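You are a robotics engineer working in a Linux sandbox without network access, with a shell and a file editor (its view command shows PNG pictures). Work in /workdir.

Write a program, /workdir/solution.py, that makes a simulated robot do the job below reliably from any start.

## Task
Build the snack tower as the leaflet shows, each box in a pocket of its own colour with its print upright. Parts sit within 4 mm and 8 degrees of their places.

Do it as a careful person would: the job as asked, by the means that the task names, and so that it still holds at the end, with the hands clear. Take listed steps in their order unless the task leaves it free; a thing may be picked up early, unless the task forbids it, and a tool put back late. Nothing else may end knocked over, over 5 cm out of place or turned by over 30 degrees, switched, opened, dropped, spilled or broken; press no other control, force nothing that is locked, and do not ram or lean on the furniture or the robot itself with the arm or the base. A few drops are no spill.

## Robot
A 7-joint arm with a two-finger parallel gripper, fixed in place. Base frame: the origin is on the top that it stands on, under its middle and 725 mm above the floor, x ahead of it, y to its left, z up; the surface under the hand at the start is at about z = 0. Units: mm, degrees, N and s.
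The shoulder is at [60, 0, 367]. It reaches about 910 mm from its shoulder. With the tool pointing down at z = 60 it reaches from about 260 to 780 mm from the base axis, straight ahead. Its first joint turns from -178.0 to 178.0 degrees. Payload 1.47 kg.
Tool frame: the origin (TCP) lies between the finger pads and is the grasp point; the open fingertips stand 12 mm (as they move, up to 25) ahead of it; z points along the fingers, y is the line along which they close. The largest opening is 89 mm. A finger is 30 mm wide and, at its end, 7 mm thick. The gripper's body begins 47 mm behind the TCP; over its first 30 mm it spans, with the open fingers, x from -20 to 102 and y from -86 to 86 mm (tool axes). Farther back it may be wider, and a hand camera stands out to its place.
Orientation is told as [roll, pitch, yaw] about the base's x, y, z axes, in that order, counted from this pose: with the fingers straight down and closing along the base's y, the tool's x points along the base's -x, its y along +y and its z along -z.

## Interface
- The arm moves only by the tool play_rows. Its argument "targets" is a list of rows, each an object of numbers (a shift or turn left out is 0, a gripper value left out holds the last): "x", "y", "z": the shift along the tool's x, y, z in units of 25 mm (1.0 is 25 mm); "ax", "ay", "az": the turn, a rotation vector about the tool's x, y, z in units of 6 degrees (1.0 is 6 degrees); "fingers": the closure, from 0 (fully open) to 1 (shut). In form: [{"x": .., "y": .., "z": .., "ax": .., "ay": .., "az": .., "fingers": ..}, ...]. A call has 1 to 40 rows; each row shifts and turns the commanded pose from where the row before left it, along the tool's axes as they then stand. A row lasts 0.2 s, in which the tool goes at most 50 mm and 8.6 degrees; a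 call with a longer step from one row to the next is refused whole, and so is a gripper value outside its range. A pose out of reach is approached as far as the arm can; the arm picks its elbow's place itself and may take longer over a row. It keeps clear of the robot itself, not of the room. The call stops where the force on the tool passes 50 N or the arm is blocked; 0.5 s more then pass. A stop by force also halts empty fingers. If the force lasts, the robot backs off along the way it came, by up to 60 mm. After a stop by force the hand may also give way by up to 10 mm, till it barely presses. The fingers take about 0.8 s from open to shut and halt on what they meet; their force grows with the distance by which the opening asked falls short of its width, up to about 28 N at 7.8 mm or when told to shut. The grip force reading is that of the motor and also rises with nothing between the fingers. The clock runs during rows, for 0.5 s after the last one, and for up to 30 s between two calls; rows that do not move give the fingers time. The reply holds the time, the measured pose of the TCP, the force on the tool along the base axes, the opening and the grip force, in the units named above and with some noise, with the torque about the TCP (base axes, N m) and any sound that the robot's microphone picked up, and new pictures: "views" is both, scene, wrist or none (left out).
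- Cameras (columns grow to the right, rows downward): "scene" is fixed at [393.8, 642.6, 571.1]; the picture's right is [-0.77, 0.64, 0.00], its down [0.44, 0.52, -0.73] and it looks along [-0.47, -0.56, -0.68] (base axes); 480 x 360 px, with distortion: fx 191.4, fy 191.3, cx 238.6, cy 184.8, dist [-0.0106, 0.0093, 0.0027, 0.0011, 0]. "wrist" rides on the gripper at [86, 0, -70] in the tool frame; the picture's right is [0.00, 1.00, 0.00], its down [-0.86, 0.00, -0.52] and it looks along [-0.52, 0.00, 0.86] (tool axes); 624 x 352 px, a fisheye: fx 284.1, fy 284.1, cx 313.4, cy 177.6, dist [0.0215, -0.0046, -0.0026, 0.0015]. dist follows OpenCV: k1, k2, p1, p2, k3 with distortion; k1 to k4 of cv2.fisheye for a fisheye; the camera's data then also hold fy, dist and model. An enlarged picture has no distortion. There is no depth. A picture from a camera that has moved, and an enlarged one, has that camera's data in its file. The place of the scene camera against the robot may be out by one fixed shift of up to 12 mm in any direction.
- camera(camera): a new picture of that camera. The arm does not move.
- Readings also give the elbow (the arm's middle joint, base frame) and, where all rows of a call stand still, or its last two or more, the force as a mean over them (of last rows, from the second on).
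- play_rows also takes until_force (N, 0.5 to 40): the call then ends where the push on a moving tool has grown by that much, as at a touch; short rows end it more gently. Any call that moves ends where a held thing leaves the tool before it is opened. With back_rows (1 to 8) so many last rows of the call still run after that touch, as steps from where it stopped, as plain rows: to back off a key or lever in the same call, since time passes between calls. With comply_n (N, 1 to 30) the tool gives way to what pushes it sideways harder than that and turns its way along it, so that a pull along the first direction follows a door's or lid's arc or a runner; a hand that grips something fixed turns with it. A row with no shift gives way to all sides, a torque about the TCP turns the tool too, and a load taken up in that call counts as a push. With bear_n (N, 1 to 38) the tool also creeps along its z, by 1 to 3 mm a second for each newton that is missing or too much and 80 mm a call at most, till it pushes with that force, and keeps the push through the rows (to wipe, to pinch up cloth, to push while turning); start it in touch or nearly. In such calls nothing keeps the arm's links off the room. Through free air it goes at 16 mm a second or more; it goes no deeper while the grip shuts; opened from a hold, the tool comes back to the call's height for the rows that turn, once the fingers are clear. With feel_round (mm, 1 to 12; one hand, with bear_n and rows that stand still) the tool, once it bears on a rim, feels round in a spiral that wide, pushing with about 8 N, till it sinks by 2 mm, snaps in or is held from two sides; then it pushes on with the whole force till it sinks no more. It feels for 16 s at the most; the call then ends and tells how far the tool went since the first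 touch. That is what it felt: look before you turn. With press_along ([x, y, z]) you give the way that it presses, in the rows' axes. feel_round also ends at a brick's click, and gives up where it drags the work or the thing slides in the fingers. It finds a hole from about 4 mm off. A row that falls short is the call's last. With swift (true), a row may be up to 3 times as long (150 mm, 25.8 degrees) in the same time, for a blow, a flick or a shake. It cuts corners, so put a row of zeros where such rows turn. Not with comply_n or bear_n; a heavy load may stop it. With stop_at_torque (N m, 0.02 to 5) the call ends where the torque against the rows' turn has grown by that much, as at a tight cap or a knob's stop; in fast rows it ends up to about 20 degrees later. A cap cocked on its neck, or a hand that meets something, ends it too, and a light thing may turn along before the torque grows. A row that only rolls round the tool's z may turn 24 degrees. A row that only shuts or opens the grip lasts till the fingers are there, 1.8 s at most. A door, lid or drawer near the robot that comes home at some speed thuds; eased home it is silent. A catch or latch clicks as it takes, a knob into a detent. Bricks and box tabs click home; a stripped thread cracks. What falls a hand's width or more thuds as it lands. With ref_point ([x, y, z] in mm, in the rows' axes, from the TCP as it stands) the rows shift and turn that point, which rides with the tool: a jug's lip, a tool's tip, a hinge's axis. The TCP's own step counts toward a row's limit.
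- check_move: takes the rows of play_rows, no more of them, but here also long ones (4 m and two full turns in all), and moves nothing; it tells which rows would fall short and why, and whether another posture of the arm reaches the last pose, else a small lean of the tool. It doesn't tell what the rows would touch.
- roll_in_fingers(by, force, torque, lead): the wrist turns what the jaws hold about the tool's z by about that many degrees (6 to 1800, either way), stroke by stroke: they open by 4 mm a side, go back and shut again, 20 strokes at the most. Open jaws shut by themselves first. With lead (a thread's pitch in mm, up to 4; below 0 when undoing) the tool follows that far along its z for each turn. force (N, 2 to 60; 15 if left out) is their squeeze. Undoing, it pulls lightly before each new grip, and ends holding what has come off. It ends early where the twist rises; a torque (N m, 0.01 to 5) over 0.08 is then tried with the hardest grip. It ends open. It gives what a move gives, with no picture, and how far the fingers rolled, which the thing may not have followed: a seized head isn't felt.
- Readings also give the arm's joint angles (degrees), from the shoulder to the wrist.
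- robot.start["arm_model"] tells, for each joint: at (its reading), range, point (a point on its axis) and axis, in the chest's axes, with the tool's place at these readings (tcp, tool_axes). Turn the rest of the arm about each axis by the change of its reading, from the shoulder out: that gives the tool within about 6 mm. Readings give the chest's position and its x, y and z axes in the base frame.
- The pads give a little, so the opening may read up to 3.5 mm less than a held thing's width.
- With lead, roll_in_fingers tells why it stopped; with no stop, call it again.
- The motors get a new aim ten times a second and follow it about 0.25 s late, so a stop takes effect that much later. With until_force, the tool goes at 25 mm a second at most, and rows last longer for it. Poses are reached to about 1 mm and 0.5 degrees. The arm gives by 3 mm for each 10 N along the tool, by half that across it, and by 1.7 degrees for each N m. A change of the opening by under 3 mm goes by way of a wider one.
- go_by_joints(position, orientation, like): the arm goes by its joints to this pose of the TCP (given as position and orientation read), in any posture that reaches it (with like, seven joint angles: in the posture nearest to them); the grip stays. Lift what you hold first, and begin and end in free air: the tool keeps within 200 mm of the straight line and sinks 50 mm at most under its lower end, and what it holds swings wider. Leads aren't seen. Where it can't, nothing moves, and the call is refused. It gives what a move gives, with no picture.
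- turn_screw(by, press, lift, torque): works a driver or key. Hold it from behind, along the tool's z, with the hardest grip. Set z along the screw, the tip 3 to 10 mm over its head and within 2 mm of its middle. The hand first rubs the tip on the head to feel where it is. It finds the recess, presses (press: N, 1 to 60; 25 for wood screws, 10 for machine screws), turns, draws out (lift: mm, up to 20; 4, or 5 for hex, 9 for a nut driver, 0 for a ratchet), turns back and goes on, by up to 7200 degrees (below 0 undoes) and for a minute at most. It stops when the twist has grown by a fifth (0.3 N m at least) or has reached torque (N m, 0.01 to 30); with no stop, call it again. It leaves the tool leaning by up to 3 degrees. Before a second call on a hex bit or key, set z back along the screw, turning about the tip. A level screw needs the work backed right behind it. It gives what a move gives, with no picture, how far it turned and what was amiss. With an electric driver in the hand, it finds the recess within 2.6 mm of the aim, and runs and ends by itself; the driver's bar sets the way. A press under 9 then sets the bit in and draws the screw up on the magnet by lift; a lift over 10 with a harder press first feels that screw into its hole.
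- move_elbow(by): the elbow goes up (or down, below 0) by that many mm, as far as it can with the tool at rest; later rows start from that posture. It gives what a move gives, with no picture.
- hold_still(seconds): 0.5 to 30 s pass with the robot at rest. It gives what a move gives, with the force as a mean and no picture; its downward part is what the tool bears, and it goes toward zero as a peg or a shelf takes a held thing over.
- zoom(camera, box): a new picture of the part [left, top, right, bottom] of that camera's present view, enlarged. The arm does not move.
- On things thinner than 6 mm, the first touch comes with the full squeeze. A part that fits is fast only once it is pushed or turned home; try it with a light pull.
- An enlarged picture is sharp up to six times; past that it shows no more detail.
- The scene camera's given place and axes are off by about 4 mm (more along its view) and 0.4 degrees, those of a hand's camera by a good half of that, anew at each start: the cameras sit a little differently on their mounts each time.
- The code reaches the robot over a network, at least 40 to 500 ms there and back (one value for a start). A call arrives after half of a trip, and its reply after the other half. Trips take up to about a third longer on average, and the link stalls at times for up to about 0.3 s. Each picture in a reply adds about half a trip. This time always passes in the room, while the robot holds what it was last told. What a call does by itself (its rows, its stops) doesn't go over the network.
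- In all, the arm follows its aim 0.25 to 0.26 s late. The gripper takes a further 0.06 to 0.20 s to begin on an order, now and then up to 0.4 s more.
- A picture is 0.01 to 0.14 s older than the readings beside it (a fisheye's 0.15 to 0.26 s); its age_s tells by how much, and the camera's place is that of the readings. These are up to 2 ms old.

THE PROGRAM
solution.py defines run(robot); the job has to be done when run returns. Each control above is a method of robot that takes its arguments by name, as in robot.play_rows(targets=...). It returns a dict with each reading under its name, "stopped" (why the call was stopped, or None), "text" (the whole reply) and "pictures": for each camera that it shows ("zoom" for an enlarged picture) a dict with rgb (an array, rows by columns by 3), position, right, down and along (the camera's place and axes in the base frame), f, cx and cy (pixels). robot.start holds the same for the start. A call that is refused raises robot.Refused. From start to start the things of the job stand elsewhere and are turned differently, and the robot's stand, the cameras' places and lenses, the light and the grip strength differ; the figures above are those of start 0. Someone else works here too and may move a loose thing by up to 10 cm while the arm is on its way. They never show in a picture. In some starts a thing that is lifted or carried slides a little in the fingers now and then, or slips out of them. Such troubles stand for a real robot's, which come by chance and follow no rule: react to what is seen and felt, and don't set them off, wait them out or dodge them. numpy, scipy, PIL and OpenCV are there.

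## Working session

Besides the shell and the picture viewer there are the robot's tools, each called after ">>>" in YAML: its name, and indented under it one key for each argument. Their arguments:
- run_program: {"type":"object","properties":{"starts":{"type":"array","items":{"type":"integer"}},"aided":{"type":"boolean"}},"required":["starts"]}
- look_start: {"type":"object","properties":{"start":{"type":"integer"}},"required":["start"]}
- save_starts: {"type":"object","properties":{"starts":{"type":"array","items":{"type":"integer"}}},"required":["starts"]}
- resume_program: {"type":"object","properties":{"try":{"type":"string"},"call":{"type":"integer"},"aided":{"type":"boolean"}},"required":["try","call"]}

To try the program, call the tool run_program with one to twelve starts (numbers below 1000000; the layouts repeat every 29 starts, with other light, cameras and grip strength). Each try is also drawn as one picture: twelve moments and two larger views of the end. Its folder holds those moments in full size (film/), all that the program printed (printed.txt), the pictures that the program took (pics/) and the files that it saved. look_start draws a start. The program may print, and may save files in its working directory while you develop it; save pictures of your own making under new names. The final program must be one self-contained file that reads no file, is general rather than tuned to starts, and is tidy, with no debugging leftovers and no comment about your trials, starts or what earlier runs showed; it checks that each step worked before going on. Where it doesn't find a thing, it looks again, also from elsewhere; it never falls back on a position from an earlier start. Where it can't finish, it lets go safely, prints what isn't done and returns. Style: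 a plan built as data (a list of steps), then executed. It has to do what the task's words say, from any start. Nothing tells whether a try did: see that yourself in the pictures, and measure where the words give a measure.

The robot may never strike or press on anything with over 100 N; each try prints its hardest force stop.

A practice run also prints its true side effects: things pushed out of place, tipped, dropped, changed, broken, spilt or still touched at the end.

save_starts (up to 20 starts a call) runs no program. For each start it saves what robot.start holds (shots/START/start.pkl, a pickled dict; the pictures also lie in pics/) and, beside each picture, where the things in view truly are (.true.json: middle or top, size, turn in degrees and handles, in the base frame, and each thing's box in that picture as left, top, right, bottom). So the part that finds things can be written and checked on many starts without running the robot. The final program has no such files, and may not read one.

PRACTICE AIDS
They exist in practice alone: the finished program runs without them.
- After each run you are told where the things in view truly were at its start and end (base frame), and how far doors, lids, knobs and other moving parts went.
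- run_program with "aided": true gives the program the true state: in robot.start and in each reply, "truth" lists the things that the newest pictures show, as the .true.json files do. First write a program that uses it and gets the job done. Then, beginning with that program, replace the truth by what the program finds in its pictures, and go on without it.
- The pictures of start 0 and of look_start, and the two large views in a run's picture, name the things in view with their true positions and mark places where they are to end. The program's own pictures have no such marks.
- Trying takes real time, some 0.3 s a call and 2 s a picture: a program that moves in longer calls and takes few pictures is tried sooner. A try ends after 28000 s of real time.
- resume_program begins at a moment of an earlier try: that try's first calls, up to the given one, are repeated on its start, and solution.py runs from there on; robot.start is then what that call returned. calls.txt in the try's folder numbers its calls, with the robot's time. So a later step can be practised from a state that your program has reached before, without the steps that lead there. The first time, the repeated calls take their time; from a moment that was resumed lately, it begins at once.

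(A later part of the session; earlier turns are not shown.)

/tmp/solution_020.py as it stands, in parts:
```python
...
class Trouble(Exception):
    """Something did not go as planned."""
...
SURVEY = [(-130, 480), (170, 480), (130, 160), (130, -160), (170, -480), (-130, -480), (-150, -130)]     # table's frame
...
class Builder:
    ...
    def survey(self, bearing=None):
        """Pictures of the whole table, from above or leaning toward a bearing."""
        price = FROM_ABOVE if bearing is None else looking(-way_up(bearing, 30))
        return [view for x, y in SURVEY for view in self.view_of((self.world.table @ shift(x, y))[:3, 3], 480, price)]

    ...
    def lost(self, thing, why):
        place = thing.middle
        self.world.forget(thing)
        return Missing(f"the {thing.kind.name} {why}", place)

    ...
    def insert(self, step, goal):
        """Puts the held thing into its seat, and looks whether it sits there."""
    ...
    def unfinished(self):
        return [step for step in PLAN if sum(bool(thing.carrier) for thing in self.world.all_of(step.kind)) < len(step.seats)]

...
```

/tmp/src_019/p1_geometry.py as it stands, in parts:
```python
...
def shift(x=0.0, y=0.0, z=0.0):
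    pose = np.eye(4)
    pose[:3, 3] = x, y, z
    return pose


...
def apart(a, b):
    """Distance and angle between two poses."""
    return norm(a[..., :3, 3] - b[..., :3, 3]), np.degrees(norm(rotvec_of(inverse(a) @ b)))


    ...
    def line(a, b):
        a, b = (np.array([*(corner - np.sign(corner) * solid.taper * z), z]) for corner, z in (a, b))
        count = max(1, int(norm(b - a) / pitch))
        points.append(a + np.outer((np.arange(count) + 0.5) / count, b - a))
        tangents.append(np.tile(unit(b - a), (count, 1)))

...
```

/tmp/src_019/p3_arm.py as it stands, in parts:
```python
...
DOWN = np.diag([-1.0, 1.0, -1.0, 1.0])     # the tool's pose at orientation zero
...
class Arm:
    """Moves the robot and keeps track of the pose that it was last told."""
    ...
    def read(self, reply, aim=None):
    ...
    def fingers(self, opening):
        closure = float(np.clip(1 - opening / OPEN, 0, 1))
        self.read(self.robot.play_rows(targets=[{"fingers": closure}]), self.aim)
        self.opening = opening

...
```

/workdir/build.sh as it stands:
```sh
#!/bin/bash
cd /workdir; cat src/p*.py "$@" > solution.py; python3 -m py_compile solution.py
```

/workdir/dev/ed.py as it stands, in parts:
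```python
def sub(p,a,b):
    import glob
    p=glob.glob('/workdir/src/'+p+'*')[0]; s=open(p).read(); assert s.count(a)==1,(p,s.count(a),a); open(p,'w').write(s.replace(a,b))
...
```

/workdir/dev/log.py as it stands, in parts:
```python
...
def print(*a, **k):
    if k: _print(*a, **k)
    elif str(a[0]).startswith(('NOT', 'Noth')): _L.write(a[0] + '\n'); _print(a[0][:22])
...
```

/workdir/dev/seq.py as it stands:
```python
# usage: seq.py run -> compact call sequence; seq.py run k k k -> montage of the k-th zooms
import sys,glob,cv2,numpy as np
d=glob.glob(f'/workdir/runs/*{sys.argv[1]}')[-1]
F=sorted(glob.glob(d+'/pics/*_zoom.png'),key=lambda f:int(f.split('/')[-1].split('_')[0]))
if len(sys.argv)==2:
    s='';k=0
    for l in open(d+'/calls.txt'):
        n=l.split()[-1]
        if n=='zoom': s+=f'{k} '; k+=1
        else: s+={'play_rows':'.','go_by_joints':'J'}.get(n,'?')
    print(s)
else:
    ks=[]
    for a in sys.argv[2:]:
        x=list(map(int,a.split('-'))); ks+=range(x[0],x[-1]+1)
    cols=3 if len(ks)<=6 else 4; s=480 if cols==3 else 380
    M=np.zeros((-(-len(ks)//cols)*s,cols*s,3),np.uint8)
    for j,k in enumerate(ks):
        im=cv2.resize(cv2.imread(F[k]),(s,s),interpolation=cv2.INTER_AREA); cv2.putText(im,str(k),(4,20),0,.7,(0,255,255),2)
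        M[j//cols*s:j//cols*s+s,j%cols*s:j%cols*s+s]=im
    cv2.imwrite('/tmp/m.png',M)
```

```bash
cd /workdir && python3 dev/seq.py 020_start81 | cut -c1-1200; cat dev/log.py
```

```text
..JJJ0 JJ1 JJ2 J3 J4 J5 J6 J7 J8 J9 J10 J11 J12 J13 J14 JJ15 .J16 .......JJJJ17 ..18 .......19 JJ20 .J21 .........JJ22 ..23 .......24 JJ25 .J26 .......JJJ27 ..28 .............................29 JJ30 .J31 .........JJJ32 ..33 .......34 J35 J36 .J37 ........JJJJ38 ..39 .....JJJ40 .JJ41 .........JJJJ42 ..43 .......44 J45 .J46 .........JJJJ47 ..48 .....49 J50 .J51 .........JJ52 ..53 .......54 J55 .J56 .........JJJ57 ..58 .......59 JJ60 .J61 .........JJJ62 ..63 ........64 J65 .J66 .......JJJJ67 ..68 .......69 JJ70 .J71 .........JJJ72 ..73 .......74 J75 .J76 .........JJJ77 ..78 ......79 JJ80 .J81 .........JJJ82 ..83 .84 .....85 JJ86 J87 .J88 ......JJJ89 ..90 .......JJ91 .J92 .........JJJ93 ..94 .......95 J96 .J97 ........J98 J99 J100 .J101 JJ102 J103 JJ104 J105 J106 J107 J108 J109 J110 .JJ111 J112 J113 J114 J115 J116 J117 J118 J119 J120 J121 J122 J123 J124 JJ125 J126 J127 J128 J129 J130 J131 J132 J133 J134 J135 J136 J137 J138 .J139 JJ140 J141 .JJ142 J143 J144 J145 J146 J147 J148 J149 J150 J151 J152 J153 J154 J155 JJ156 J157 J158 J159 J160 J161 J162 J163 JJ164 J165 J166 J167 J168 J169 .J170 JJ171 J172 .JJ173 J174 J175 J176 J177 J178 J179 J180 J181 J182 J183 J184 J185 J186 JJ187 J188 J189 J


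# ======== development logging only
import pickle, traceback, os
_L = open('log.txt', 'w'); _S = dict(n=0, truth=None, pending=None, B=None, t0=time.time())
def _log(*a):
    B = _S['B']; print(f"[{B.arm.reply['clock']:.0f}s v{_S['n']}]", *a, file=_L, flush=True)
def _r(x, n=1): return np.round(np.asarray(x, float), n).tolist()
def _err(th):
    T = [t for t in (_S['truth'] or []) if t['name'] == th.kind.name]
    if not T: return ''
    t = min(T, key=lambda t: norm(np.array(t['centre']) - th.middle)); per = 360 / th.kind.fold
    return f" ERR{_r(th.middle - t['centre'])} tilt{float(tilt_of(th.pose)):.1f}/{t['tilt']} yaw{(yaw_of(th.pose) - t['yaw'] + per / 2) % per - per / 2:.1f}"
def _desc(th): return f"{th.kind.name[:6]}{_r(th.middle, 0)}t{float(tilt_of(th.pose)):.0f}{'L' if th.leans else ''}"
def _flush():
    if _S['pending'] is None: return
    n, v = _S['pending']; _S['pending'] = None; W = _S['B'].world
    im = np.clip(v.raw[..., ::-1] * 1.3, 0, 255).astype(np.uint8).copy()
    if W:
        for th in W.things:
            px, d = v.project(th.middle)
            if d < 0 or not v.shows(px, -200) or th.kind in FIXTURES: continue
            P = carry(th.pose, contour_of(th, v, W.solids(th), float(max(1, 4 * d / v.f))).points); uv, d = v.project(P)
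            for u in uv[(d > 5) & v.shows(uv, 0)]: im[int(round(u[1])), int(round(u[0]))] = (0, 255, 255)
    cv2.putText(im, str(n), (4, 20), 0, .7, (0, 255, 255), 2); cv2.imwrite(f'v{n:03d}.jpg', im, [1, 88])
class _Robot:
    def __init__(s, r): s.r = r; s.start = r.start; s.Refused = r.Refused
    def __getattr__(s, name):
        def call(**k):
            _flush()
            if time.time() - _S['t0'] > 4500: raise RuntimeError('dev cutoff')
            try: out = getattr(s.r, name)(**k)
            except s.Refused as e: _log('  REFUSED', name, e, _r(k.get('like', []), 0), _r(np.degrees(_S['B'].arm.q), 0)); raise
            if name == 'zoom': _S['truth'] = out.get('truth'); _S.setdefault('all', []).append(_S['truth'])
            elif out.get('stopped') and _S['B'] and 'as much as was asked' not in out['stopped']: _log('  STOP', name, out['stopped'][:110], _r(out['force']), _r(out['position']))
            elif out.get('stopped') and _S['B'] and k.get('until_force', 0) == 5: _log('  touch', _r(out['force']), _r(out['position']))
            if name == 'go_by_joints' and np.abs(np.array(out['joint angles']) - k['like']).max() > 6: _log('  JOINTS', _r(out['joint angles'], 0), 'like', _r(k['like'], 0))
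            if 'thud' in out.get('text', '') or 'clatter' in out.get('text', ''): _log('  SOUND', [l for l in out['text'].split('\n') if 'thud' in l or 'clatter' in l][0][:120])
            return out
        return call
def _wrap(cls, name, after, before=None):
    f = getattr(cls, name)
    def g(self, *a, **k):
        t = time.process_time(); pre = before(self, *a) if before else None
        out = f(self, *a, **k); _S['dt'] = time.process_time() - t; _S['pre'] = pre; after(self, out, *a); return out
    setattr(cls, name, g)
def _state():
    B = _S['B']; W = B.world
    return dict(table=W.table, things=[(t.kind.name, t.pose, t.leans, W.things.index(t.carrier) if t.carrier in W.things else None) for t in W.things], gains=B.eyes.lens.gains, error=B.eyes.lens.error, q=B.arm.q, width=B.arm.width, hold=B.hold, held=W.things.index(B.held) if B.held in W.things else None) if W else {}
_views = []
def _shot(self, v, *a):
    _S['n'] += 1; _S['pending'] = (_S['n'], v)
    p = v.reported
    pickle.dump(dict(rgb=cv2.imencode('.jpg', v.raw, [1, 97, cv2.IMWRITE_JPEG_SAMPLING_FACTOR, cv2.IMWRITE_JPEG_SAMPLING_FACTOR_444])[1], position=p[:3, 3], right=p[:3, 0], down=p[:3, 1], along=p[:3, 2], f=v.f, cx=v.centre[0], cy=v.centre[1], truth=_S['truth'], tool=self.arm.pose, width=self.arm.width, state=_state()), open(f"p{_S['n']:03d}.pkl", 'wb'))
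_wrap(Eyes, 'shoot', _shot)
_fit = fit
def fit(*a, **k):
    _S['fit'] = _fit(*a, **k); return _S['fit']
_wrap(World, 'best_sighting', lambda s, o, *a: setattr(s, 'last', o))
_wrap(World, 'discover', lambda s, o, kind, *a: _log('discover', kind.name, _desc(s.last.thing) if o else 'FAIL ' + _desc(s.last.thing), _r(s.last[1:], 2), f"{_S['dt']:.1f}s"))
_wrap(World, 'track', lambda s, o, th, *a: _log('  track', _desc(th), o, _r(_S['fit'], 2), 'moved', _r(apart(_S['pre'], th.pose)), _err(th)), lambda s, th, *a: th.pose.copy())
_wrap(World, 'print_side', lambda s, o, *a: _log('  print', _r(o, 3)))
_wrap(World, 'forget', lambda s, o, th: _log('forget', _desc(th)))
_wrap(Builder, 'calibrate', lambda s, o, *a: _log('lens', _r(s.eyes.lens.error[:3, 3], 2), _r(np.degrees(rotvec_of(s.eyes.lens.error)), 2), _r(s.eyes.lens.gains, 2), _r(_S['fit'], 2), 'table', _r(s.world.table[:2, 3]), _r(yaw_of(s.world.table))))
def _mv(s, m, th, *a):
    if m is None: return _log('PLAN none', _desc(th), f"{_S['dt']:.1f}s")
    _log('PLAN', _desc(th), f"cost {m.cost:.1f} w{m.width:.0f} lean {180 - tilt_of(th.pose @ m.grasp):.0f}/{180 - tilt_of(m.goal @ m.grasp):.0f} to {_r(m.goal[:3, 3], 0)} t{float(tilt_of(m.goal)):.0f} {_S['dt']:.1f}s")
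_wrap(Planner, 'transfer', _mv)
def _mh(s, o, v):
    d = s.hold @ shift(z=s.held.kind.half[2]); p = _S['pre'] @ shift(z=s.held.kind.half[2])
    _log('  hold', _r(_S['fit'], 2), 'd', _r(d[:3, 3] - p[:3, 3]), _r(np.degrees(rotvec_of(d @ inverse(p)))), 'w', s.arm.width, _err(s.held))
_wrap(Builder, 'measure_hold', _mh, lambda s, v: s.hold.copy())
_wrap(Builder, 'lower', lambda s, o, tool, *a: _log('  lower short', _r(o), 'off', _r(s.arm.pose[:2, 3] - tool[:2, 3]), 'F', _r(s.arm.reply['force'])))
_wrap(Builder, 'carrier_pose', lambda s, o, step, v: _log('  carrier', _r(_S['fit'], 2), 'd', _r(apart(o, s.world.all_of(step.carrier)[0].pose)), _err(Thing(step.carrier, o))))
_wrap(World, 'find_again', lambda s, o, th, *a: _log('FIND_AGAIN', _desc(th), _r(apart(_S['pre'], th.pose)), _err(th)), lambda s, th, *a: th.pose.copy())
_wrap(Router, 'find', lambda s, o, *a: (o is None or _S['dt'] > 6) and _log('  route', 'NOWAY' if o is None else len(o), f"{_S['dt']:.1f}s"))
_rec = Builder.recover
def _recover(s, trouble): _log('TROUBLE', trouble); return _rec(s, trouble)
Builder.recover = _recover
_init = Builder.__init__
def _binit(s, robot): _init(s, robot); _S['B'] = s
Builder.__init__ = _binit
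_run = run
_print = print
def print(*a, **k):
    if k: _print(*a, **k)
    elif str(a[0]).startswith(('NOT', 'Noth')): _L.write(a[0] + '\n'); _print(a[0][:22])
_tr = {}
def _final():
    B = _S['B']; T = {}
    for t in _S.get('all', [])[-3:]:
        for x in t or []: T[(x['name'], tuple(x['centre']))] = x
    T = list(T.values()); base = [t for t in T if t['name'] == 'tower base']
    if not base: return
    F = shift(*base[-1]['centre'][:2]) @ turn('z', base[-1]['yaw']); out = []
    for step in PLAN:
        up = {BASE: 0, POST: 12, TIER: 96}[step.carrier]
        for seat in step.seats:
            c = (F @ shift(z=up) @ seat @ shift(z=step.kind.half[2]))[:3, 3]
            near = [t for t in T if t['name'] == step.kind.name and norm(t['centre'] - c) < 30]
            out.append(step.kind.name[:3] + (f"{norm((near[-1]['centre'] - c)[:2]):.1f}/{near[-1]['centre'][2] - c[2]:.0f}/{near[-1]['tilt']}" if near else '?'))
    _log('FINAL', ' '.join(out))
def run(robot):
    try: _run(_Robot(robot))
    except Exception:
        _L.write(traceback.format_exc()); raise
    finally:
        _flush(); _final(); _log('END real', round(time.time() - _S['t0']), 'cpu', round(time.process_time())); pickle.dump(_state(), open('end.pkl', 'wb'))
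```

```bash
cd /workdir && python3 dev/seq.py 020_start81 95-100; grep -n "" runs/020_start81/calls.txt | awk '{print}' | sed -n 485,520p
```

```text
485:485 940.3 s zoom
486:486 941.8 s play_rows
487:487 943.2 s play_rows
488:488 944.1 s zoom
489:489 945.6 s play_rows
490:490 946.6 s play_rows
491:491 947.7 s play_rows
492:492 948.8 s play_rows
493:493 951.0 s play_rows
494:494 952.3 s play_rows
495:495 954.2 s play_rows
496:496 956.2 s go_by_joints
497:497 958.2 s go_by_joints
498:498 959.1 s zoom
499:499 961.4 s play_rows
500:500 964.1 s go_by_joints
501:501 964.9 s zoom
502:502 966.2 s play_rows
503:503 967.3 s play_rows
504:504 968.4 s play_rows
505:505 971.3 s play_rows
506:506 972.4 s play_rows
507:507 973.4 s play_rows
508:508 974.5 s play_rows
509:509 976.4 s play_rows
510:510 977.7 s play_rows
511:511 981.0 s go_by_joints
512:512 983.8 s go_by_joints
513:513 985.7 s go_by_joints
514:514 986.5 s zoom
515:515 988.1 s play_rows
516:516 989.5 s play_rows
517:517 990.4 s zoom
518:518 991.9 s play_rows
519:519 993.0 s play_rows
520:520 994.1 s play_rows
```

View /tmp/m.png

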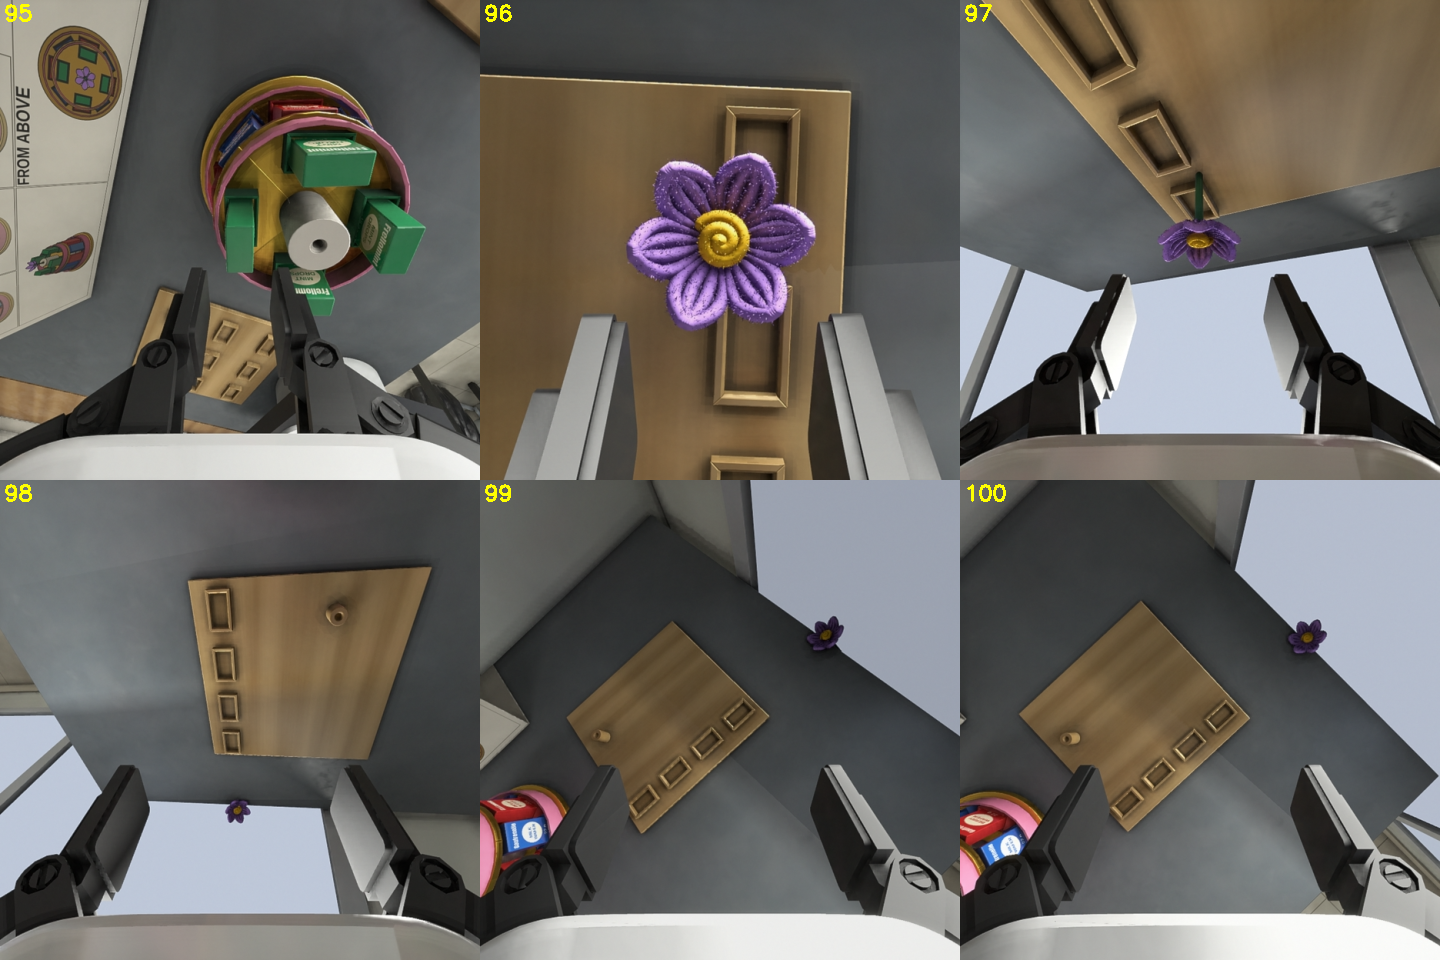

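```bash
cd /workdir && awk '/zoom/{k++} k>=96 && k<=99 {print $0, "z" k-1}' runs/020_start81/calls.txt; ls runs/020_start81/pics | sed -n 1,5p; ls runs/020_start81/pics | grep zoom | sort -n | sed -n 95,100p; ls shots | head -40
```

```text
525 1003.0 s zoom z95
526 1005.3 s go_by_joints z95
527 1006.2 s zoom z96
528 1010.0 s play_rows z96
529 1013.8 s go_by_joints z96
530 1014.7 s zoom z97
531 1016.0 s play_rows z97
532 1017.1 s play_rows z97
533 1018.2 s play_rows z97
534 1021.1 s play_rows z97
535 1022.5 s play_rows z97
536 1024.2 s play_rows z97
537 1025.6 s play_rows z97
538 1027.1 s play_rows z97
539 1029.2 s go_by_joints z97
540 1030.0 s zoom z98
541 1032.8 s go_by_joints z98
000_scene.json
000_scene.png
000_wrist.json
000_wrist.png
008_zoom.json
293_zoom.json
293_zoom.png
296_zoom.json
296_zoom.png
302_zoom.json
302_zoom.png
0
1
10
11
12
13
14
15
16
17
18
19
2
20
21
22
23
24
25
26
27
28
3
4
5
6
7
8
9
```

```bash
cd /workdir && cat > solution.py <<'EOF'
import numpy as np, time
def show(tag, r):
    print(tag, r.get("clock"), r.get("position"), r.get("orientation"), r.get("width"), r.get("gripper_force"), r.get("force"), r.get("stopped"), [l for l in r["text"].split("\n") if "thud" in l or "sound" in l])
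    for t in r.get("truth") or []:
        if "flower" in t["name"]: print("   ", t["centre"], t["tilt"], t["yaw"])
def run(robot):
    show("start", robot.start)
    show("pic", robot.zoom(camera="wrist", box=[150, 20, 480, 350]))
    show("close", robot.play_rows(targets=[{"fingers": 1 - 40 / 88.7}]))
    time.sleep(0.5)
    show("pic", robot.zoom(camera="wrist", box=[150, 20, 480, 350]))
    show("pic", robot.camera(camera="scene"))
EOF
```

```text
(no output)
```

>>> resume_program:
  try: "020_start81"
  call: 535
  aided: true

```text
start 81: the program ran to its end; ended at 1026 s after 4 calls; force stops 0; side effects: none; picture: runs/022_start81/film.png
truly, at the start (base frame, mm): tower base middle [315.0, -360.0, 19.0], turned 27.0 degrees; centre post middle [530.0, 95.0, 50.0], turned -136.0 degrees; red wafer box middle [448.0, 76.0, 40.0], turned 99.0 degrees; blue wafer box middle [314.0, 114.0, 48.0], turned -165.0 degrees; red wafer box middle [460.0, -29.0, 9.0], turned 106.0 degrees; blue wafer box middle [323.0, -105.0, 48.0], turned -24.0 degrees; red wafer box middle [387.0, 78.0, 48.0], turned 88.0 degrees; blue wafer box middle [439.0, -142.0, 40.0], turned 88.0 degrees; red wafer box middle [227.0, 75.0, 48.0], turned -52.0 degrees; blue wafer box middle [261.0, -154.0, 40.0], turned -174.0 degrees; green mint box middle [127.0, -273.0, 28.0], turned -28.0 degrees; green mint box middle [441.0, -508.0, 9.0], turned -19.0 degrees; green mint box middle [31.0, -558.0, 28.0], turned 112.0 degrees; green mint box middle [106.0, -414.0, 28.0], turned 145.0 degrees; upper tier middle [382.0, -738.0, 37.0], turned 3.0 degrees; flower topper middle [227.0, -749.0, 43.0], turned -113.0 degrees
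truly, at the end (base frame, mm): tower base middle [316.0, -359.0, 19.0], turned 27.0 degrees; blue wafer box middle [250.0, -338.0, 52.0], turned 71.0 degrees; red wafer box middle [377.0, -328.0, 52.0], turned -64.0 degrees; blue wafer box middle [336.0, -295.0, 52.0], turned 161.0 degrees; red wafer box middle [284.0, -298.0, 52.0], turned -153.0 degrees; green mint box middle [295.0, -314.0, 132.0], turned 25.0 degrees; green mint box middle [362.0, -337.0, 132.0], turned 115.0 degrees; green mint box middle [337.0, -406.0, 132.0], turned -153.0 degrees; green mint box middle [270.0, -381.0, 132.0], turned -65.0 degrees; upper tier middle [316.0, -359.0, 125.0], turned -155.0 degrees; flower topper middle [192.0, -972.0, -7.0], turned -26.0 degrees; tier board middle [310.0, -679.0, 16.0], turned -92.0 degrees
start 1022.5 [229.6, -741.4, 86.6] [-0.3, -30.1, -112.6] 39.6 0.1 [0.2, -0.2, 0.2] None []
    [192.0, -972.0, -7.0] 33 -26.0
pic None None None None None None None []
    [192.0, -972.0, -7.0] 33 -26.0
close 1024.2 [229.6, -741.4, 86.7] [-0.3, -30.1, -112.6] 39.6 0.1 [0.6, 0.5, -0.4] None []
    [192.0, -972.0, -7.0] 33 -26.0
pic None None None None None None None []
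    [192.0, -972.0, -7.0] 33 -26.0
pic None None None None None None None []
    [192.0, -972.0, -7.0] 33 -26.0
```

>>> resume_program:
  try: "020_start81"
  call: 534
  aided: true

```text
start 81: the program ran to its end; ended at 1025 s after 4 calls; force stops 0; side effects: none; picture: runs/023_start81/film.png
truly, at the start (base frame, mm): tower base middle [315.0, -360.0, 19.0], turned 27.0 degrees; centre post middle [530.0, 95.0, 50.0], turned -136.0 degrees; red wafer box middle [448.0, 76.0, 40.0], turned 99.0 degrees; blue wafer box middle [314.0, 114.0, 48.0], turned -165.0 degrees; red wafer box middle [460.0, -29.0, 9.0], turned 106.0 degrees; blue wafer box middle [323.0, -105.0, 48.0], turned -24.0 degrees; red wafer box middle [387.0, 78.0, 48.0], turned 88.0 degrees; blue wafer box middle [439.0, -142.0, 40.0], turned 88.0 degrees; red wafer box middle [227.0, 75.0, 48.0], turned -52.0 degrees; blue wafer box middle [261.0, -154.0, 40.0], turned -174.0 degrees; green mint box middle [127.0, -273.0, 28.0], turned -28.0 degrees; green mint box middle [441.0, -508.0, 9.0], turned -19.0 degrees; green mint box middle [31.0, -558.0, 28.0], turned 112.0 degrees; green mint box middle [106.0, -414.0, 28.0], turned 145.0 degrees; upper tier middle [382.0, -738.0, 37.0], turned 3.0 degrees; flower topper middle [227.0, -749.0, 43.0], turned -113.0 degrees
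truly, at the end (base frame, mm): tower base middle [316.0, -359.0, 19.0], turned 27.0 degrees; blue wafer box middle [250.0, -338.0, 52.0], turned 71.0 degrees; red wafer box middle [377.0, -328.0, 52.0], turned -64.0 degrees; blue wafer box middle [336.0, -295.0, 52.0], turned 161.0 degrees; red wafer box middle [284.0, -298.0, 52.0], turned -153.0 degrees; green mint box middle [295.0, -314.0, 132.0], turned 25.0 degrees; green mint box middle [362.0, -337.0, 132.0], turned 115.0 degrees; green mint box middle [337.0, -406.0, 132.0], turned -153.0 degrees; green mint box middle [270.0, -381.0, 132.0], turned -65.0 degrees; upper tier middle [316.0, -359.0, 125.0], turned -155.0 degrees; flower topper middle [192.0, -972.0, -7.0], turned -26.0 degrees; tier board middle [310.0, -679.0, 16.0], turned -92.0 degrees
start 1021.1 [229.4, -741.4, 86.7] [0.2, -29.9, -112.9] 65.6 0.0 [0.2, -0.2, 0.2] None []
    [192.0, -972.0, -7.0] 33 -26.0
pic None None None None None None None []
    [192.0, -972.0, -7.0] 33 -26.0
close 1023.1 [229.6, -741.3, 86.7] [-0.3, -30.1, -112.6] 39.5 0.1 [0.6, 0.5, -0.4] None []
    [192.0, -972.0, -7.0] 33 -26.0
pic None None None None None None None []
    [192.0, -972.0, -7.0] 33 -26.0
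pic None None None None None None None []
    [192.0, -972.0, -7.0] 33 -26.0
```

```bash
cd /workdir && cat src/p1_geometry.py src/p2_things.py src/p3_arm.py > solution.py && cat >> solution.py <<'EOF'
def show(tag, r):
    f = [(t["centre"], t["tilt"], t["yaw"]) for t in r.get("truth") or [] if "flower" in t["name"]]
    print(tag, r.get("clock"), r.get("position"), r.get("orientation"), r.get("width"), r.get("force"), r.get("stopped"), [l for l in r["text"].split("\n") if "thud" in l or "sound" in l], f)
def run(robot):
    show("start", robot.start)
    arm = Arm.__new__(Arm); arm.robot = robot
    r = robot.hold_still(seconds=0.5); show("still", r); arm.read(r)
    goal = shift(229.4, -741.4, 86.7); goal[:3, :3] = Rotation.from_euler("xyz", [0.2, -29.9, -112.9], degrees=True).as_matrix() @ DOWN[:3, :3]
    d = apart(goal, arm.pose)[0]; print("distance", d)
    for back in list(np.arange(d, 0, -6)) + [0]:
        arm.line(goal @ shift(z=-back), pitch=5, until_force=5); show(f"back {back:.0f}", arm.reply)
    show("pic", robot.zoom(camera="wrist", box=[150, 20, 480, 350]))
    arm.fingers(40); show("close", arm.reply)
    show("pic", robot.zoom(camera="wrist", box=[150, 20, 480, 350]))
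EOF
python3 -m py_compile solution.py
```

```text
(no output)
```

>>> resume_program:
  try: "020_start81"
  call: 530
  aided: true

```text
start 81: the program ran to its end; ended at 1032 s after 14 calls; force stops 0; side effects: none; picture: runs/024_start81/film.png
truly, at the start (base frame, mm): tower base middle [315.0, -360.0, 19.0], turned 27.0 degrees; centre post middle [530.0, 95.0, 50.0], turned -136.0 degrees; red wafer box middle [448.0, 76.0, 40.0], turned 99.0 degrees; blue wafer box middle [314.0, 114.0, 48.0], turned -165.0 degrees; red wafer box middle [460.0, -29.0, 9.0], turned 106.0 degrees; blue wafer box middle [323.0, -105.0, 48.0], turned -24.0 degrees; red wafer box middle [387.0, 78.0, 48.0], turned 88.0 degrees; blue wafer box middle [439.0, -142.0, 40.0], turned 88.0 degrees; red wafer box middle [227.0, 75.0, 48.0], turned -52.0 degrees; blue wafer box middle [261.0, -154.0, 40.0], turned -174.0 degrees; green mint box middle [127.0, -273.0, 28.0], turned -28.0 degrees; green mint box middle [441.0, -508.0, 9.0], turned -19.0 degrees; green mint box middle [31.0, -558.0, 28.0], turned 112.0 degrees; green mint box middle [106.0, -414.0, 28.0], turned 145.0 degrees; upper tier middle [382.0, -738.0, 37.0], turned 3.0 degrees; flower topper middle [227.0, -749.0, 43.0], turned -113.0 degrees
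truly, at the end (base frame, mm): tower base middle [316.0, -359.0, 19.0], turned 27.0 degrees; blue wafer box middle [250.0, -338.0, 52.0], turned 71.0 degrees; red wafer box middle [377.0, -328.0, 52.0], turned -64.0 degrees; blue wafer box middle [336.0, -295.0, 52.0], turned 161.0 degrees; red wafer box middle [284.0, -298.0, 52.0], turned -153.0 degrees; green mint box middle [295.0, -314.0, 132.0], turned 25.0 degrees; green mint box middle [362.0, -337.0, 132.0], turned 115.0 degrees; green mint box middle [337.0, -406.0, 132.0], turned -153.0 degrees; green mint box middle [270.0, -381.0, 132.0], turned -65.0 degrees; upper tier middle [316.0, -359.0, 125.0], turned -155.0 degrees; flower topper middle [261.0, -880.0, 14.0], turned 80.0 degrees; tier board middle [310.0, -679.0, 16.0], turned -92.0 degrees
start 1014.7 [240.0, -719.5, 130.1] [0.2, -30.2, -113.3] 65.9 [0.1, -0.3, -0.1] None [] [([227.0, -749.0, 43.0], 0, -113.0)]
still 1016.3 [240.0, -719.5, 130.0] [0.2, -30.2, -113.3] 65.9 [0.2, -0.4, 0.3] None [] [([227.0, -749.0, 43.0], 0, -113.0)]
distance 49.66749440026141
back 50 1017.4 [239.2, -718.4, 130.2] [0.1, -29.7, -112.8] 65.9 [-0.5, 0.6, -0.3] None ['heard: thud'] [([188.0, -751.0, 30.0], 34, 173.0)]
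back 44 1018.6 [238.4, -721.7, 124.0] [0.1, -29.7, -112.8] 65.9 [-0.4, -0.3, 0.4] None ['heard: thud, thud, thud, thud'] [([261.0, -880.0, 14.0], 70, 80.0)]
back 38 1019.9 [236.7, -724.0, 120.3] [0.1, -29.7, -112.8] 65.9 [0.2, 0.5, -0.1] None [] [([261.0, -880.0, 14.0], 70, 80.0)]
back 32 1021.2 [234.9, -727.1, 115.1] [0.1, -29.7, -112.8] 65.9 [0.0, 0.6, 0.9] None [] [([261.0, -880.0, 14.0], 70, 80.0)]
back 26 1022.5 [234.6, -729.7, 109.6] [0.1, -29.7, -112.8] 65.9 [-0.4, 0.6, 0.0] None [] [([261.0, -880.0, 14.0], 70, 80.0)]
back 20 1023.8 [233.0, -732.3, 104.1] [0.1, -29.7, -112.8] 65.9 [-0.2, 0.4, 0.4] None [] [([261.0, -880.0, 14.0], 70, 80.0)]
back 14 1025.0 [232.4, -735.0, 98.4] [0.1, -29.7, -112.8] 65.9 [0.5, -0.2, -0.7] None [] [([261.0, -880.0, 14.0], 70, 80.0)]
back 8 1026.3 [231.7, -737.4, 92.8] [0.1, -29.7, -112.8] 65.9 [0.3, 1.3, -0.3] None [] [([261.0, -880.0, 14.0], 70, 80.0)]
back 2 1027.6 [229.6, -740.0, 87.7] [0.1, -29.7, -112.8] 65.9 [0.0, -1.0, 0.1] None [] [([261.0, -880.0, 14.0], 70, 80.0)]
back 0 1028.7 [229.3, -740.4, 87.1] [0.1, -29.7, -112.7] 65.9 [-0.5, 0.8, 0.0] None [] [([261.0, -880.0, 14.0], 70, 80.0)]
pic None None None None None None [] [([261.0, -880.0, 14.0], 70, 80.0)]
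close 1030.8 [229.2, -740.7, 86.7] [0.1, -29.7, -112.8] 39.5 [0.2, 0.1, -0.7] None [] [([261.0, -880.0, 14.0], 70, 80.0)]
pic None None None None None None [] [([261.0, -880.0, 14.0], 70, 80.0)]
```

```bash
cd /workdir && ./build.sh; for d in runs/01[4-9]_* runs/020_*; do f=$d/log.txt; [ -f $f ] || f=$d/printed.txt; n=$(grep -c "can't be found" $f); s=$(grep -c "fell short" $f); l=$(grep -c "had to be let go" $f); nd=$(grep -c "NOT DONE" $d/printed.txt); [ $((n+s+l)) -gt 0 ] && echo "$d notfound=$n short=$s letgo=$l notdone=$nd"; done; grep -h -B6 -A6 "fell short" runs/019_*/log.txt | cut -c1-200 | head -80
```

```text
runs/014_start21 notfound=0 short=1 letgo=0 notdone=0
runs/014_start23 notfound=9 short=0 letgo=0 notdone=6
runs/014_start24 notfound=12 short=0 letgo=0 notdone=6
runs/015_start32 notfound=12 short=0 letgo=0 notdone=6
runs/016_start36 notfound=0 short=1 letgo=0 notdone=2
runs/017_start59 notfound=0 short=1 letgo=0 notdone=0
runs/020_start79 notfound=0 short=2 letgo=1 notdone=0
runs/020_start81 notfound=11 short=0 letgo=0 notdone=1
runs/020_start90 notfound=0 short=1 letgo=0 notdone=0
```

```bash
cd /workdir && awk '/zoom/{k++} k>=55 && k<=58 {print $0, "z" k-1}' runs/020_start79/calls.txt; python3 dev/seq.py 020_start79 53-58
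```

```text
242 480.0 s zoom z54
243 487.1 s play_rows z54
244 491.4 s go_by_joints z54
245 496.5 s go_by_joints z54
246 497.2 s zoom z55
247 498.3 s play_rows z55
248 501.1 s play_rows z55
249 502.0 s play_rows z55
250 503.0 s play_rows z55
251 503.9 s play_rows z55
252 505.3 s play_rows z55
253 506.9 s play_rows z55
254 514.0 s go_by_joints z55
255 515.1 s play_rows z55
256 517.4 s play_rows z55
257 518.8 s play_rows z55
258 520.5 s play_rows z55
259 521.9 s play_rows z55
260 524.3 s go_by_joints z55
261 525.1 s zoom z56
262 531.3 s go_by_joints z56
263 532.0 s zoom z57
264 535.5 s go_by_joints z57
```

View /tmp/m.png

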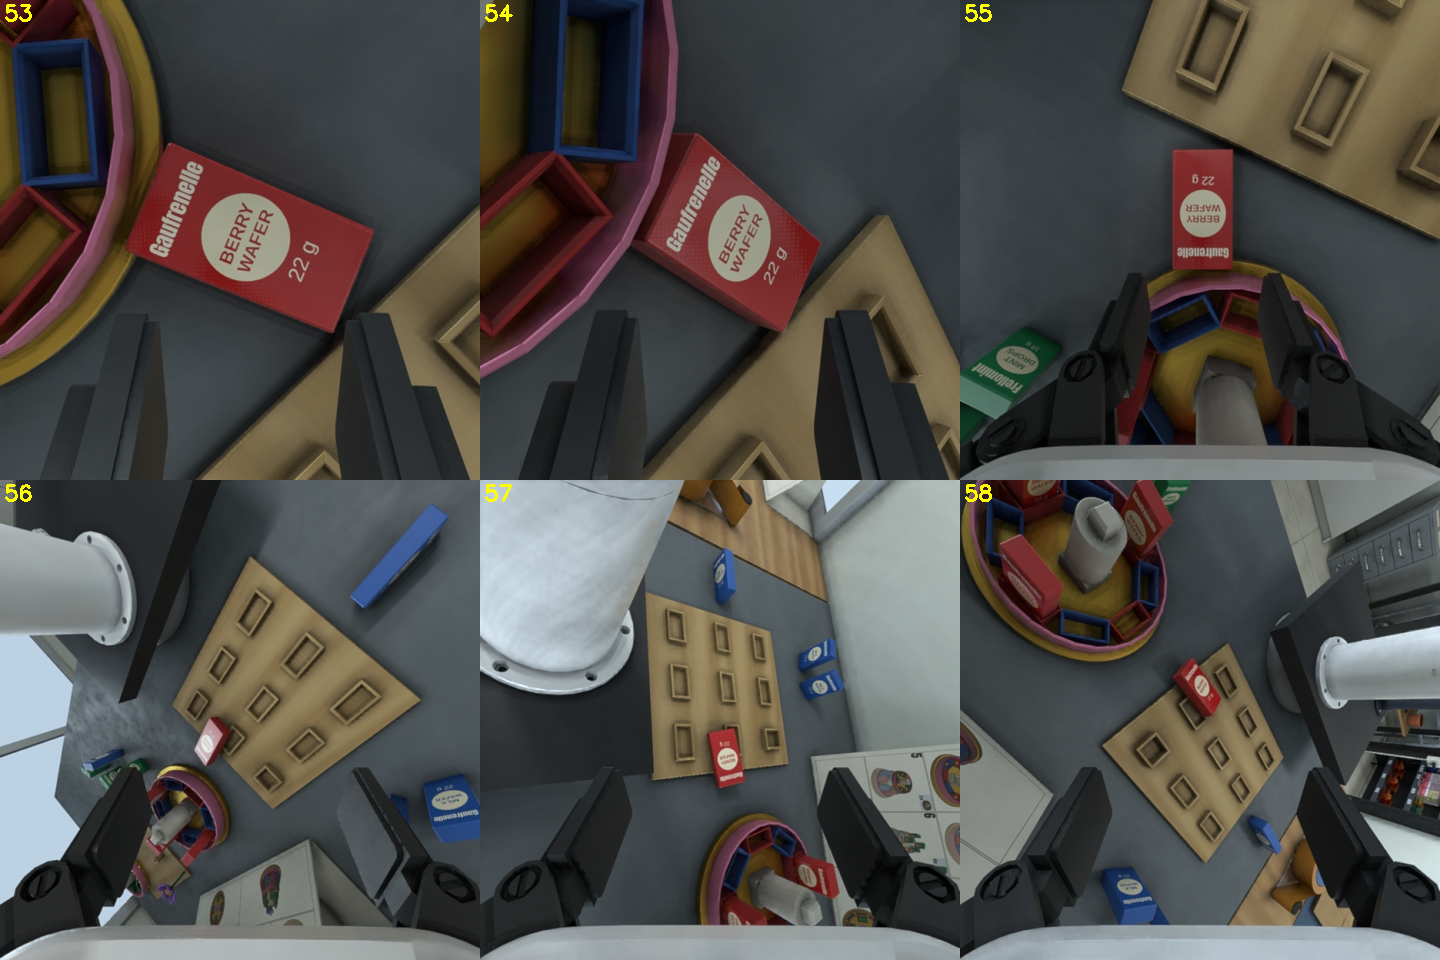

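```bash
cd /workdir && cat dev/ed.py && python3 - <<'EOF'
import sys; sys.path.insert(0,'dev')
from ed import sub
sub('p9', '''MISHAPS = 10           # in one step, before it is given up
''', '''MISHAPS = 10           # in one step, before it is given up
SEARCHES = 3           # of the whole table that find nothing, before the job is given up
''')
sub('p9', '''        self.spurned = []         # grasps that have come to nothing since a part last went in
''', '''        self.spurned = []         # grasps that have come to nothing since a part last went in
        self.vain_searches = 0
''')
sub('p9', '''        for bearing in (None, 0, 120, 240):
            views = views[-len(SURVEY):] + self.survey(bearing)''', '''        for bearing in (None, *range(120 * self.vain_searches // SEARCHES, 360, 120)):
            views = views[-len(SURVEY):] + self.survey(bearing)''')
sub('p9', '''        raise Trouble(f"a {kind.name} can't be found")''', '''        self.vain_searches += 1
        raise Trouble(f"a {kind.name} can't be found")''')
sub('p9', '''            except Trouble as further:''', '''            except (Trouble, self.arm.robot.Refused) as further:''')
sub('p9', '''        while self.unfinished():
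            step = self.unfinished()[0]''', '''        while self.unfinished() and self.vain_searches < SEARCHES:
            step = self.unfinished()[0]''')
sub('p9', '''till none is left or one has failed too often."""''', '''till none is left, one has failed too often or a part stays lost."""''')
sub('p9', '''    except Trouble as trouble:
        print(f"Nothing is built: {trouble}.")''', '''    except (Trouble, robot.Refused) as trouble:
        print(f"Nothing is built: {trouble}.")''')
EOF
./build.sh && diff /tmp/solution_020.py solution.py; python3 dev/names.py; python3 -c "
for v in range(3): print((None,*range(120*v//3,360,120)))"
```

```text
def sub(p,a,b):
    import glob
    p=glob.glob('/workdir/src/'+p+'*')[0]; s=open(p).read(); assert s.count(a)==1,(p,s.count(a),a); open(p,'w').write(s.replace(a,b))
def between_(p,a,b,new):
    import glob
    p=glob.glob('/workdir/src/'+p+'*')[0]; s=open(p).read(); assert s.count(a)==1,(p,s.count(a),a); i=s.index(a); j=s.index(b,i) if b else len(s); open(p,'w').write(s[:i]+new+s[j:])
1767a1768
> SEARCHES = 3           # of the whole table that find nothing, before the job is given up
1779a1781
>         self.vain_searches = 0
1900c1902
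<         for bearing in (None, 0, 120, 240):
---
>         for bearing in (None, *range(120 * self.vain_searches // SEARCHES, 360, 120)):
1904a1907
>         self.vain_searches += 1
2224c2227
<             except Trouble as further:
---
>             except (Trouble, self.arm.robot.Refused) as further:
2235c2238
<         """Works on the first unfinished step till none is left or one has failed too often."""
---
>         """Works on the first unfinished step till none is left, one has failed too often or a part stays lost."""
2237c2240
<         while self.unfinished():
---
>         while self.unfinished() and self.vain_searches < SEARCHES:
2257c2260
<     except Trouble as trouble:
---
>     except (Trouble, robot.Refused) as trouble:
(None, 0, 120, 240)
(None, 40, 160, 280)
(None, 80, 200, 320)
Traceback (most recent call last):
  File "/workdir/dev/names.py", line 3, in <module>
    src=open(sys.argv[1]).read(); ns={}; exec(compile(src,'x','exec'),ns)
             ~~~~~~~~^^^
IndexError: list index out of range
```

```bash
cd /workdir && python3 dev/names.py solution.py; cp solution.py /tmp/solution_025.py; cp -r src /tmp/src_025; cat dev/final_check.py; cat dev/ends.py
```

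```text
undefined []
unused ['run']
# usage: final_check.py file-with-pasted-end-lines ; each line: "NN: tower base middle [..], turned ..; ..."
import sys,re,numpy as np
for line in open(sys.argv[1]):
    if ':' not in line: continue
    name,rest=line.split(':',1)
    items=[(m[0].strip(),np.array(eval(m[1])),float(m[2])) for m in re.findall(r'([a-z ]+) middle (\[[^\]]*\]), turned (-?[\d.]+)',rest)]
    base=[i for i in items if i[0]=='tower base'][0]
    out=[]
    for n,p,yaw in items:
        d=p-base[1]; r=np.hypot(*d[:2]); a=np.degrees(np.arctan2(d[1],d[0]))-base[2]
        if 'wafer box' in n or 'mint box' in n:
            R=68.2 if 'wafer' in n else 51.1; off=45 if 'blue' in n else 0
            k=np.round((a-off)/90)*90+off
            nom=R*np.array([np.cos(np.radians(k+base[2])),np.sin(np.radians(k+base[2]))])
            e=np.hypot(np.hypot(*(d[:2]-nom)),p[2]-(52 if 'wafer' in n else 132)); ey=(yaw-(k+base[2]+90)+90)%180-90
        elif n in('centre post','upper tier'):
            e=np.hypot(r,p[2]-(62 if 'post' in n else 125)); ey=(yaw-base[2]+45)%90-45
        elif 'flower' in n: e=np.hypot(r,p[2]-167); ey=0
        else: continue
        out.append((n,e,ey))
    print(name,'parts seen',len(out),'worst mm %.1f (%s)'%(max(o[1] for o in out),max(out,key=lambda o:o[1])[0]),'worst deg %.0f'%max(abs(o[2]) for o in out))
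# usage: ends.py out run run ... : the last three pictures of each run, turned so that up is up
import sys,cv2,glob,json,numpy as np
rows=[]
for r in sys.argv[2:]:
    ims=[]
    for f in sorted(glob.glob(f'/workdir/runs/*{r}/pics/*_zoom.png'),key=lambda f:int(f.split('/')[-1].split('_')[0]))[-3:]:
        im=cv2.imread(f); c=json.load(open(f[:-4]+'.json'))
        a=np.degrees(np.arctan2(c['right'][2],-c['down'][2])); h,w=im.shape[:2]
        im=cv2.resize(cv2.warpAffine(im,cv2.getRotationMatrix2D((w/2,h/2),a,1.15),(w,h)),(480,480),interpolation=cv2.INTER_AREA)
        cv2.putText(im,r,(3,16),0,0.6,(0,255,255),2); ims.append(im)
    rows.append(np.hstack(ims))
cv2.imwrite(sys.argv[1],np.vstack(rows))
```

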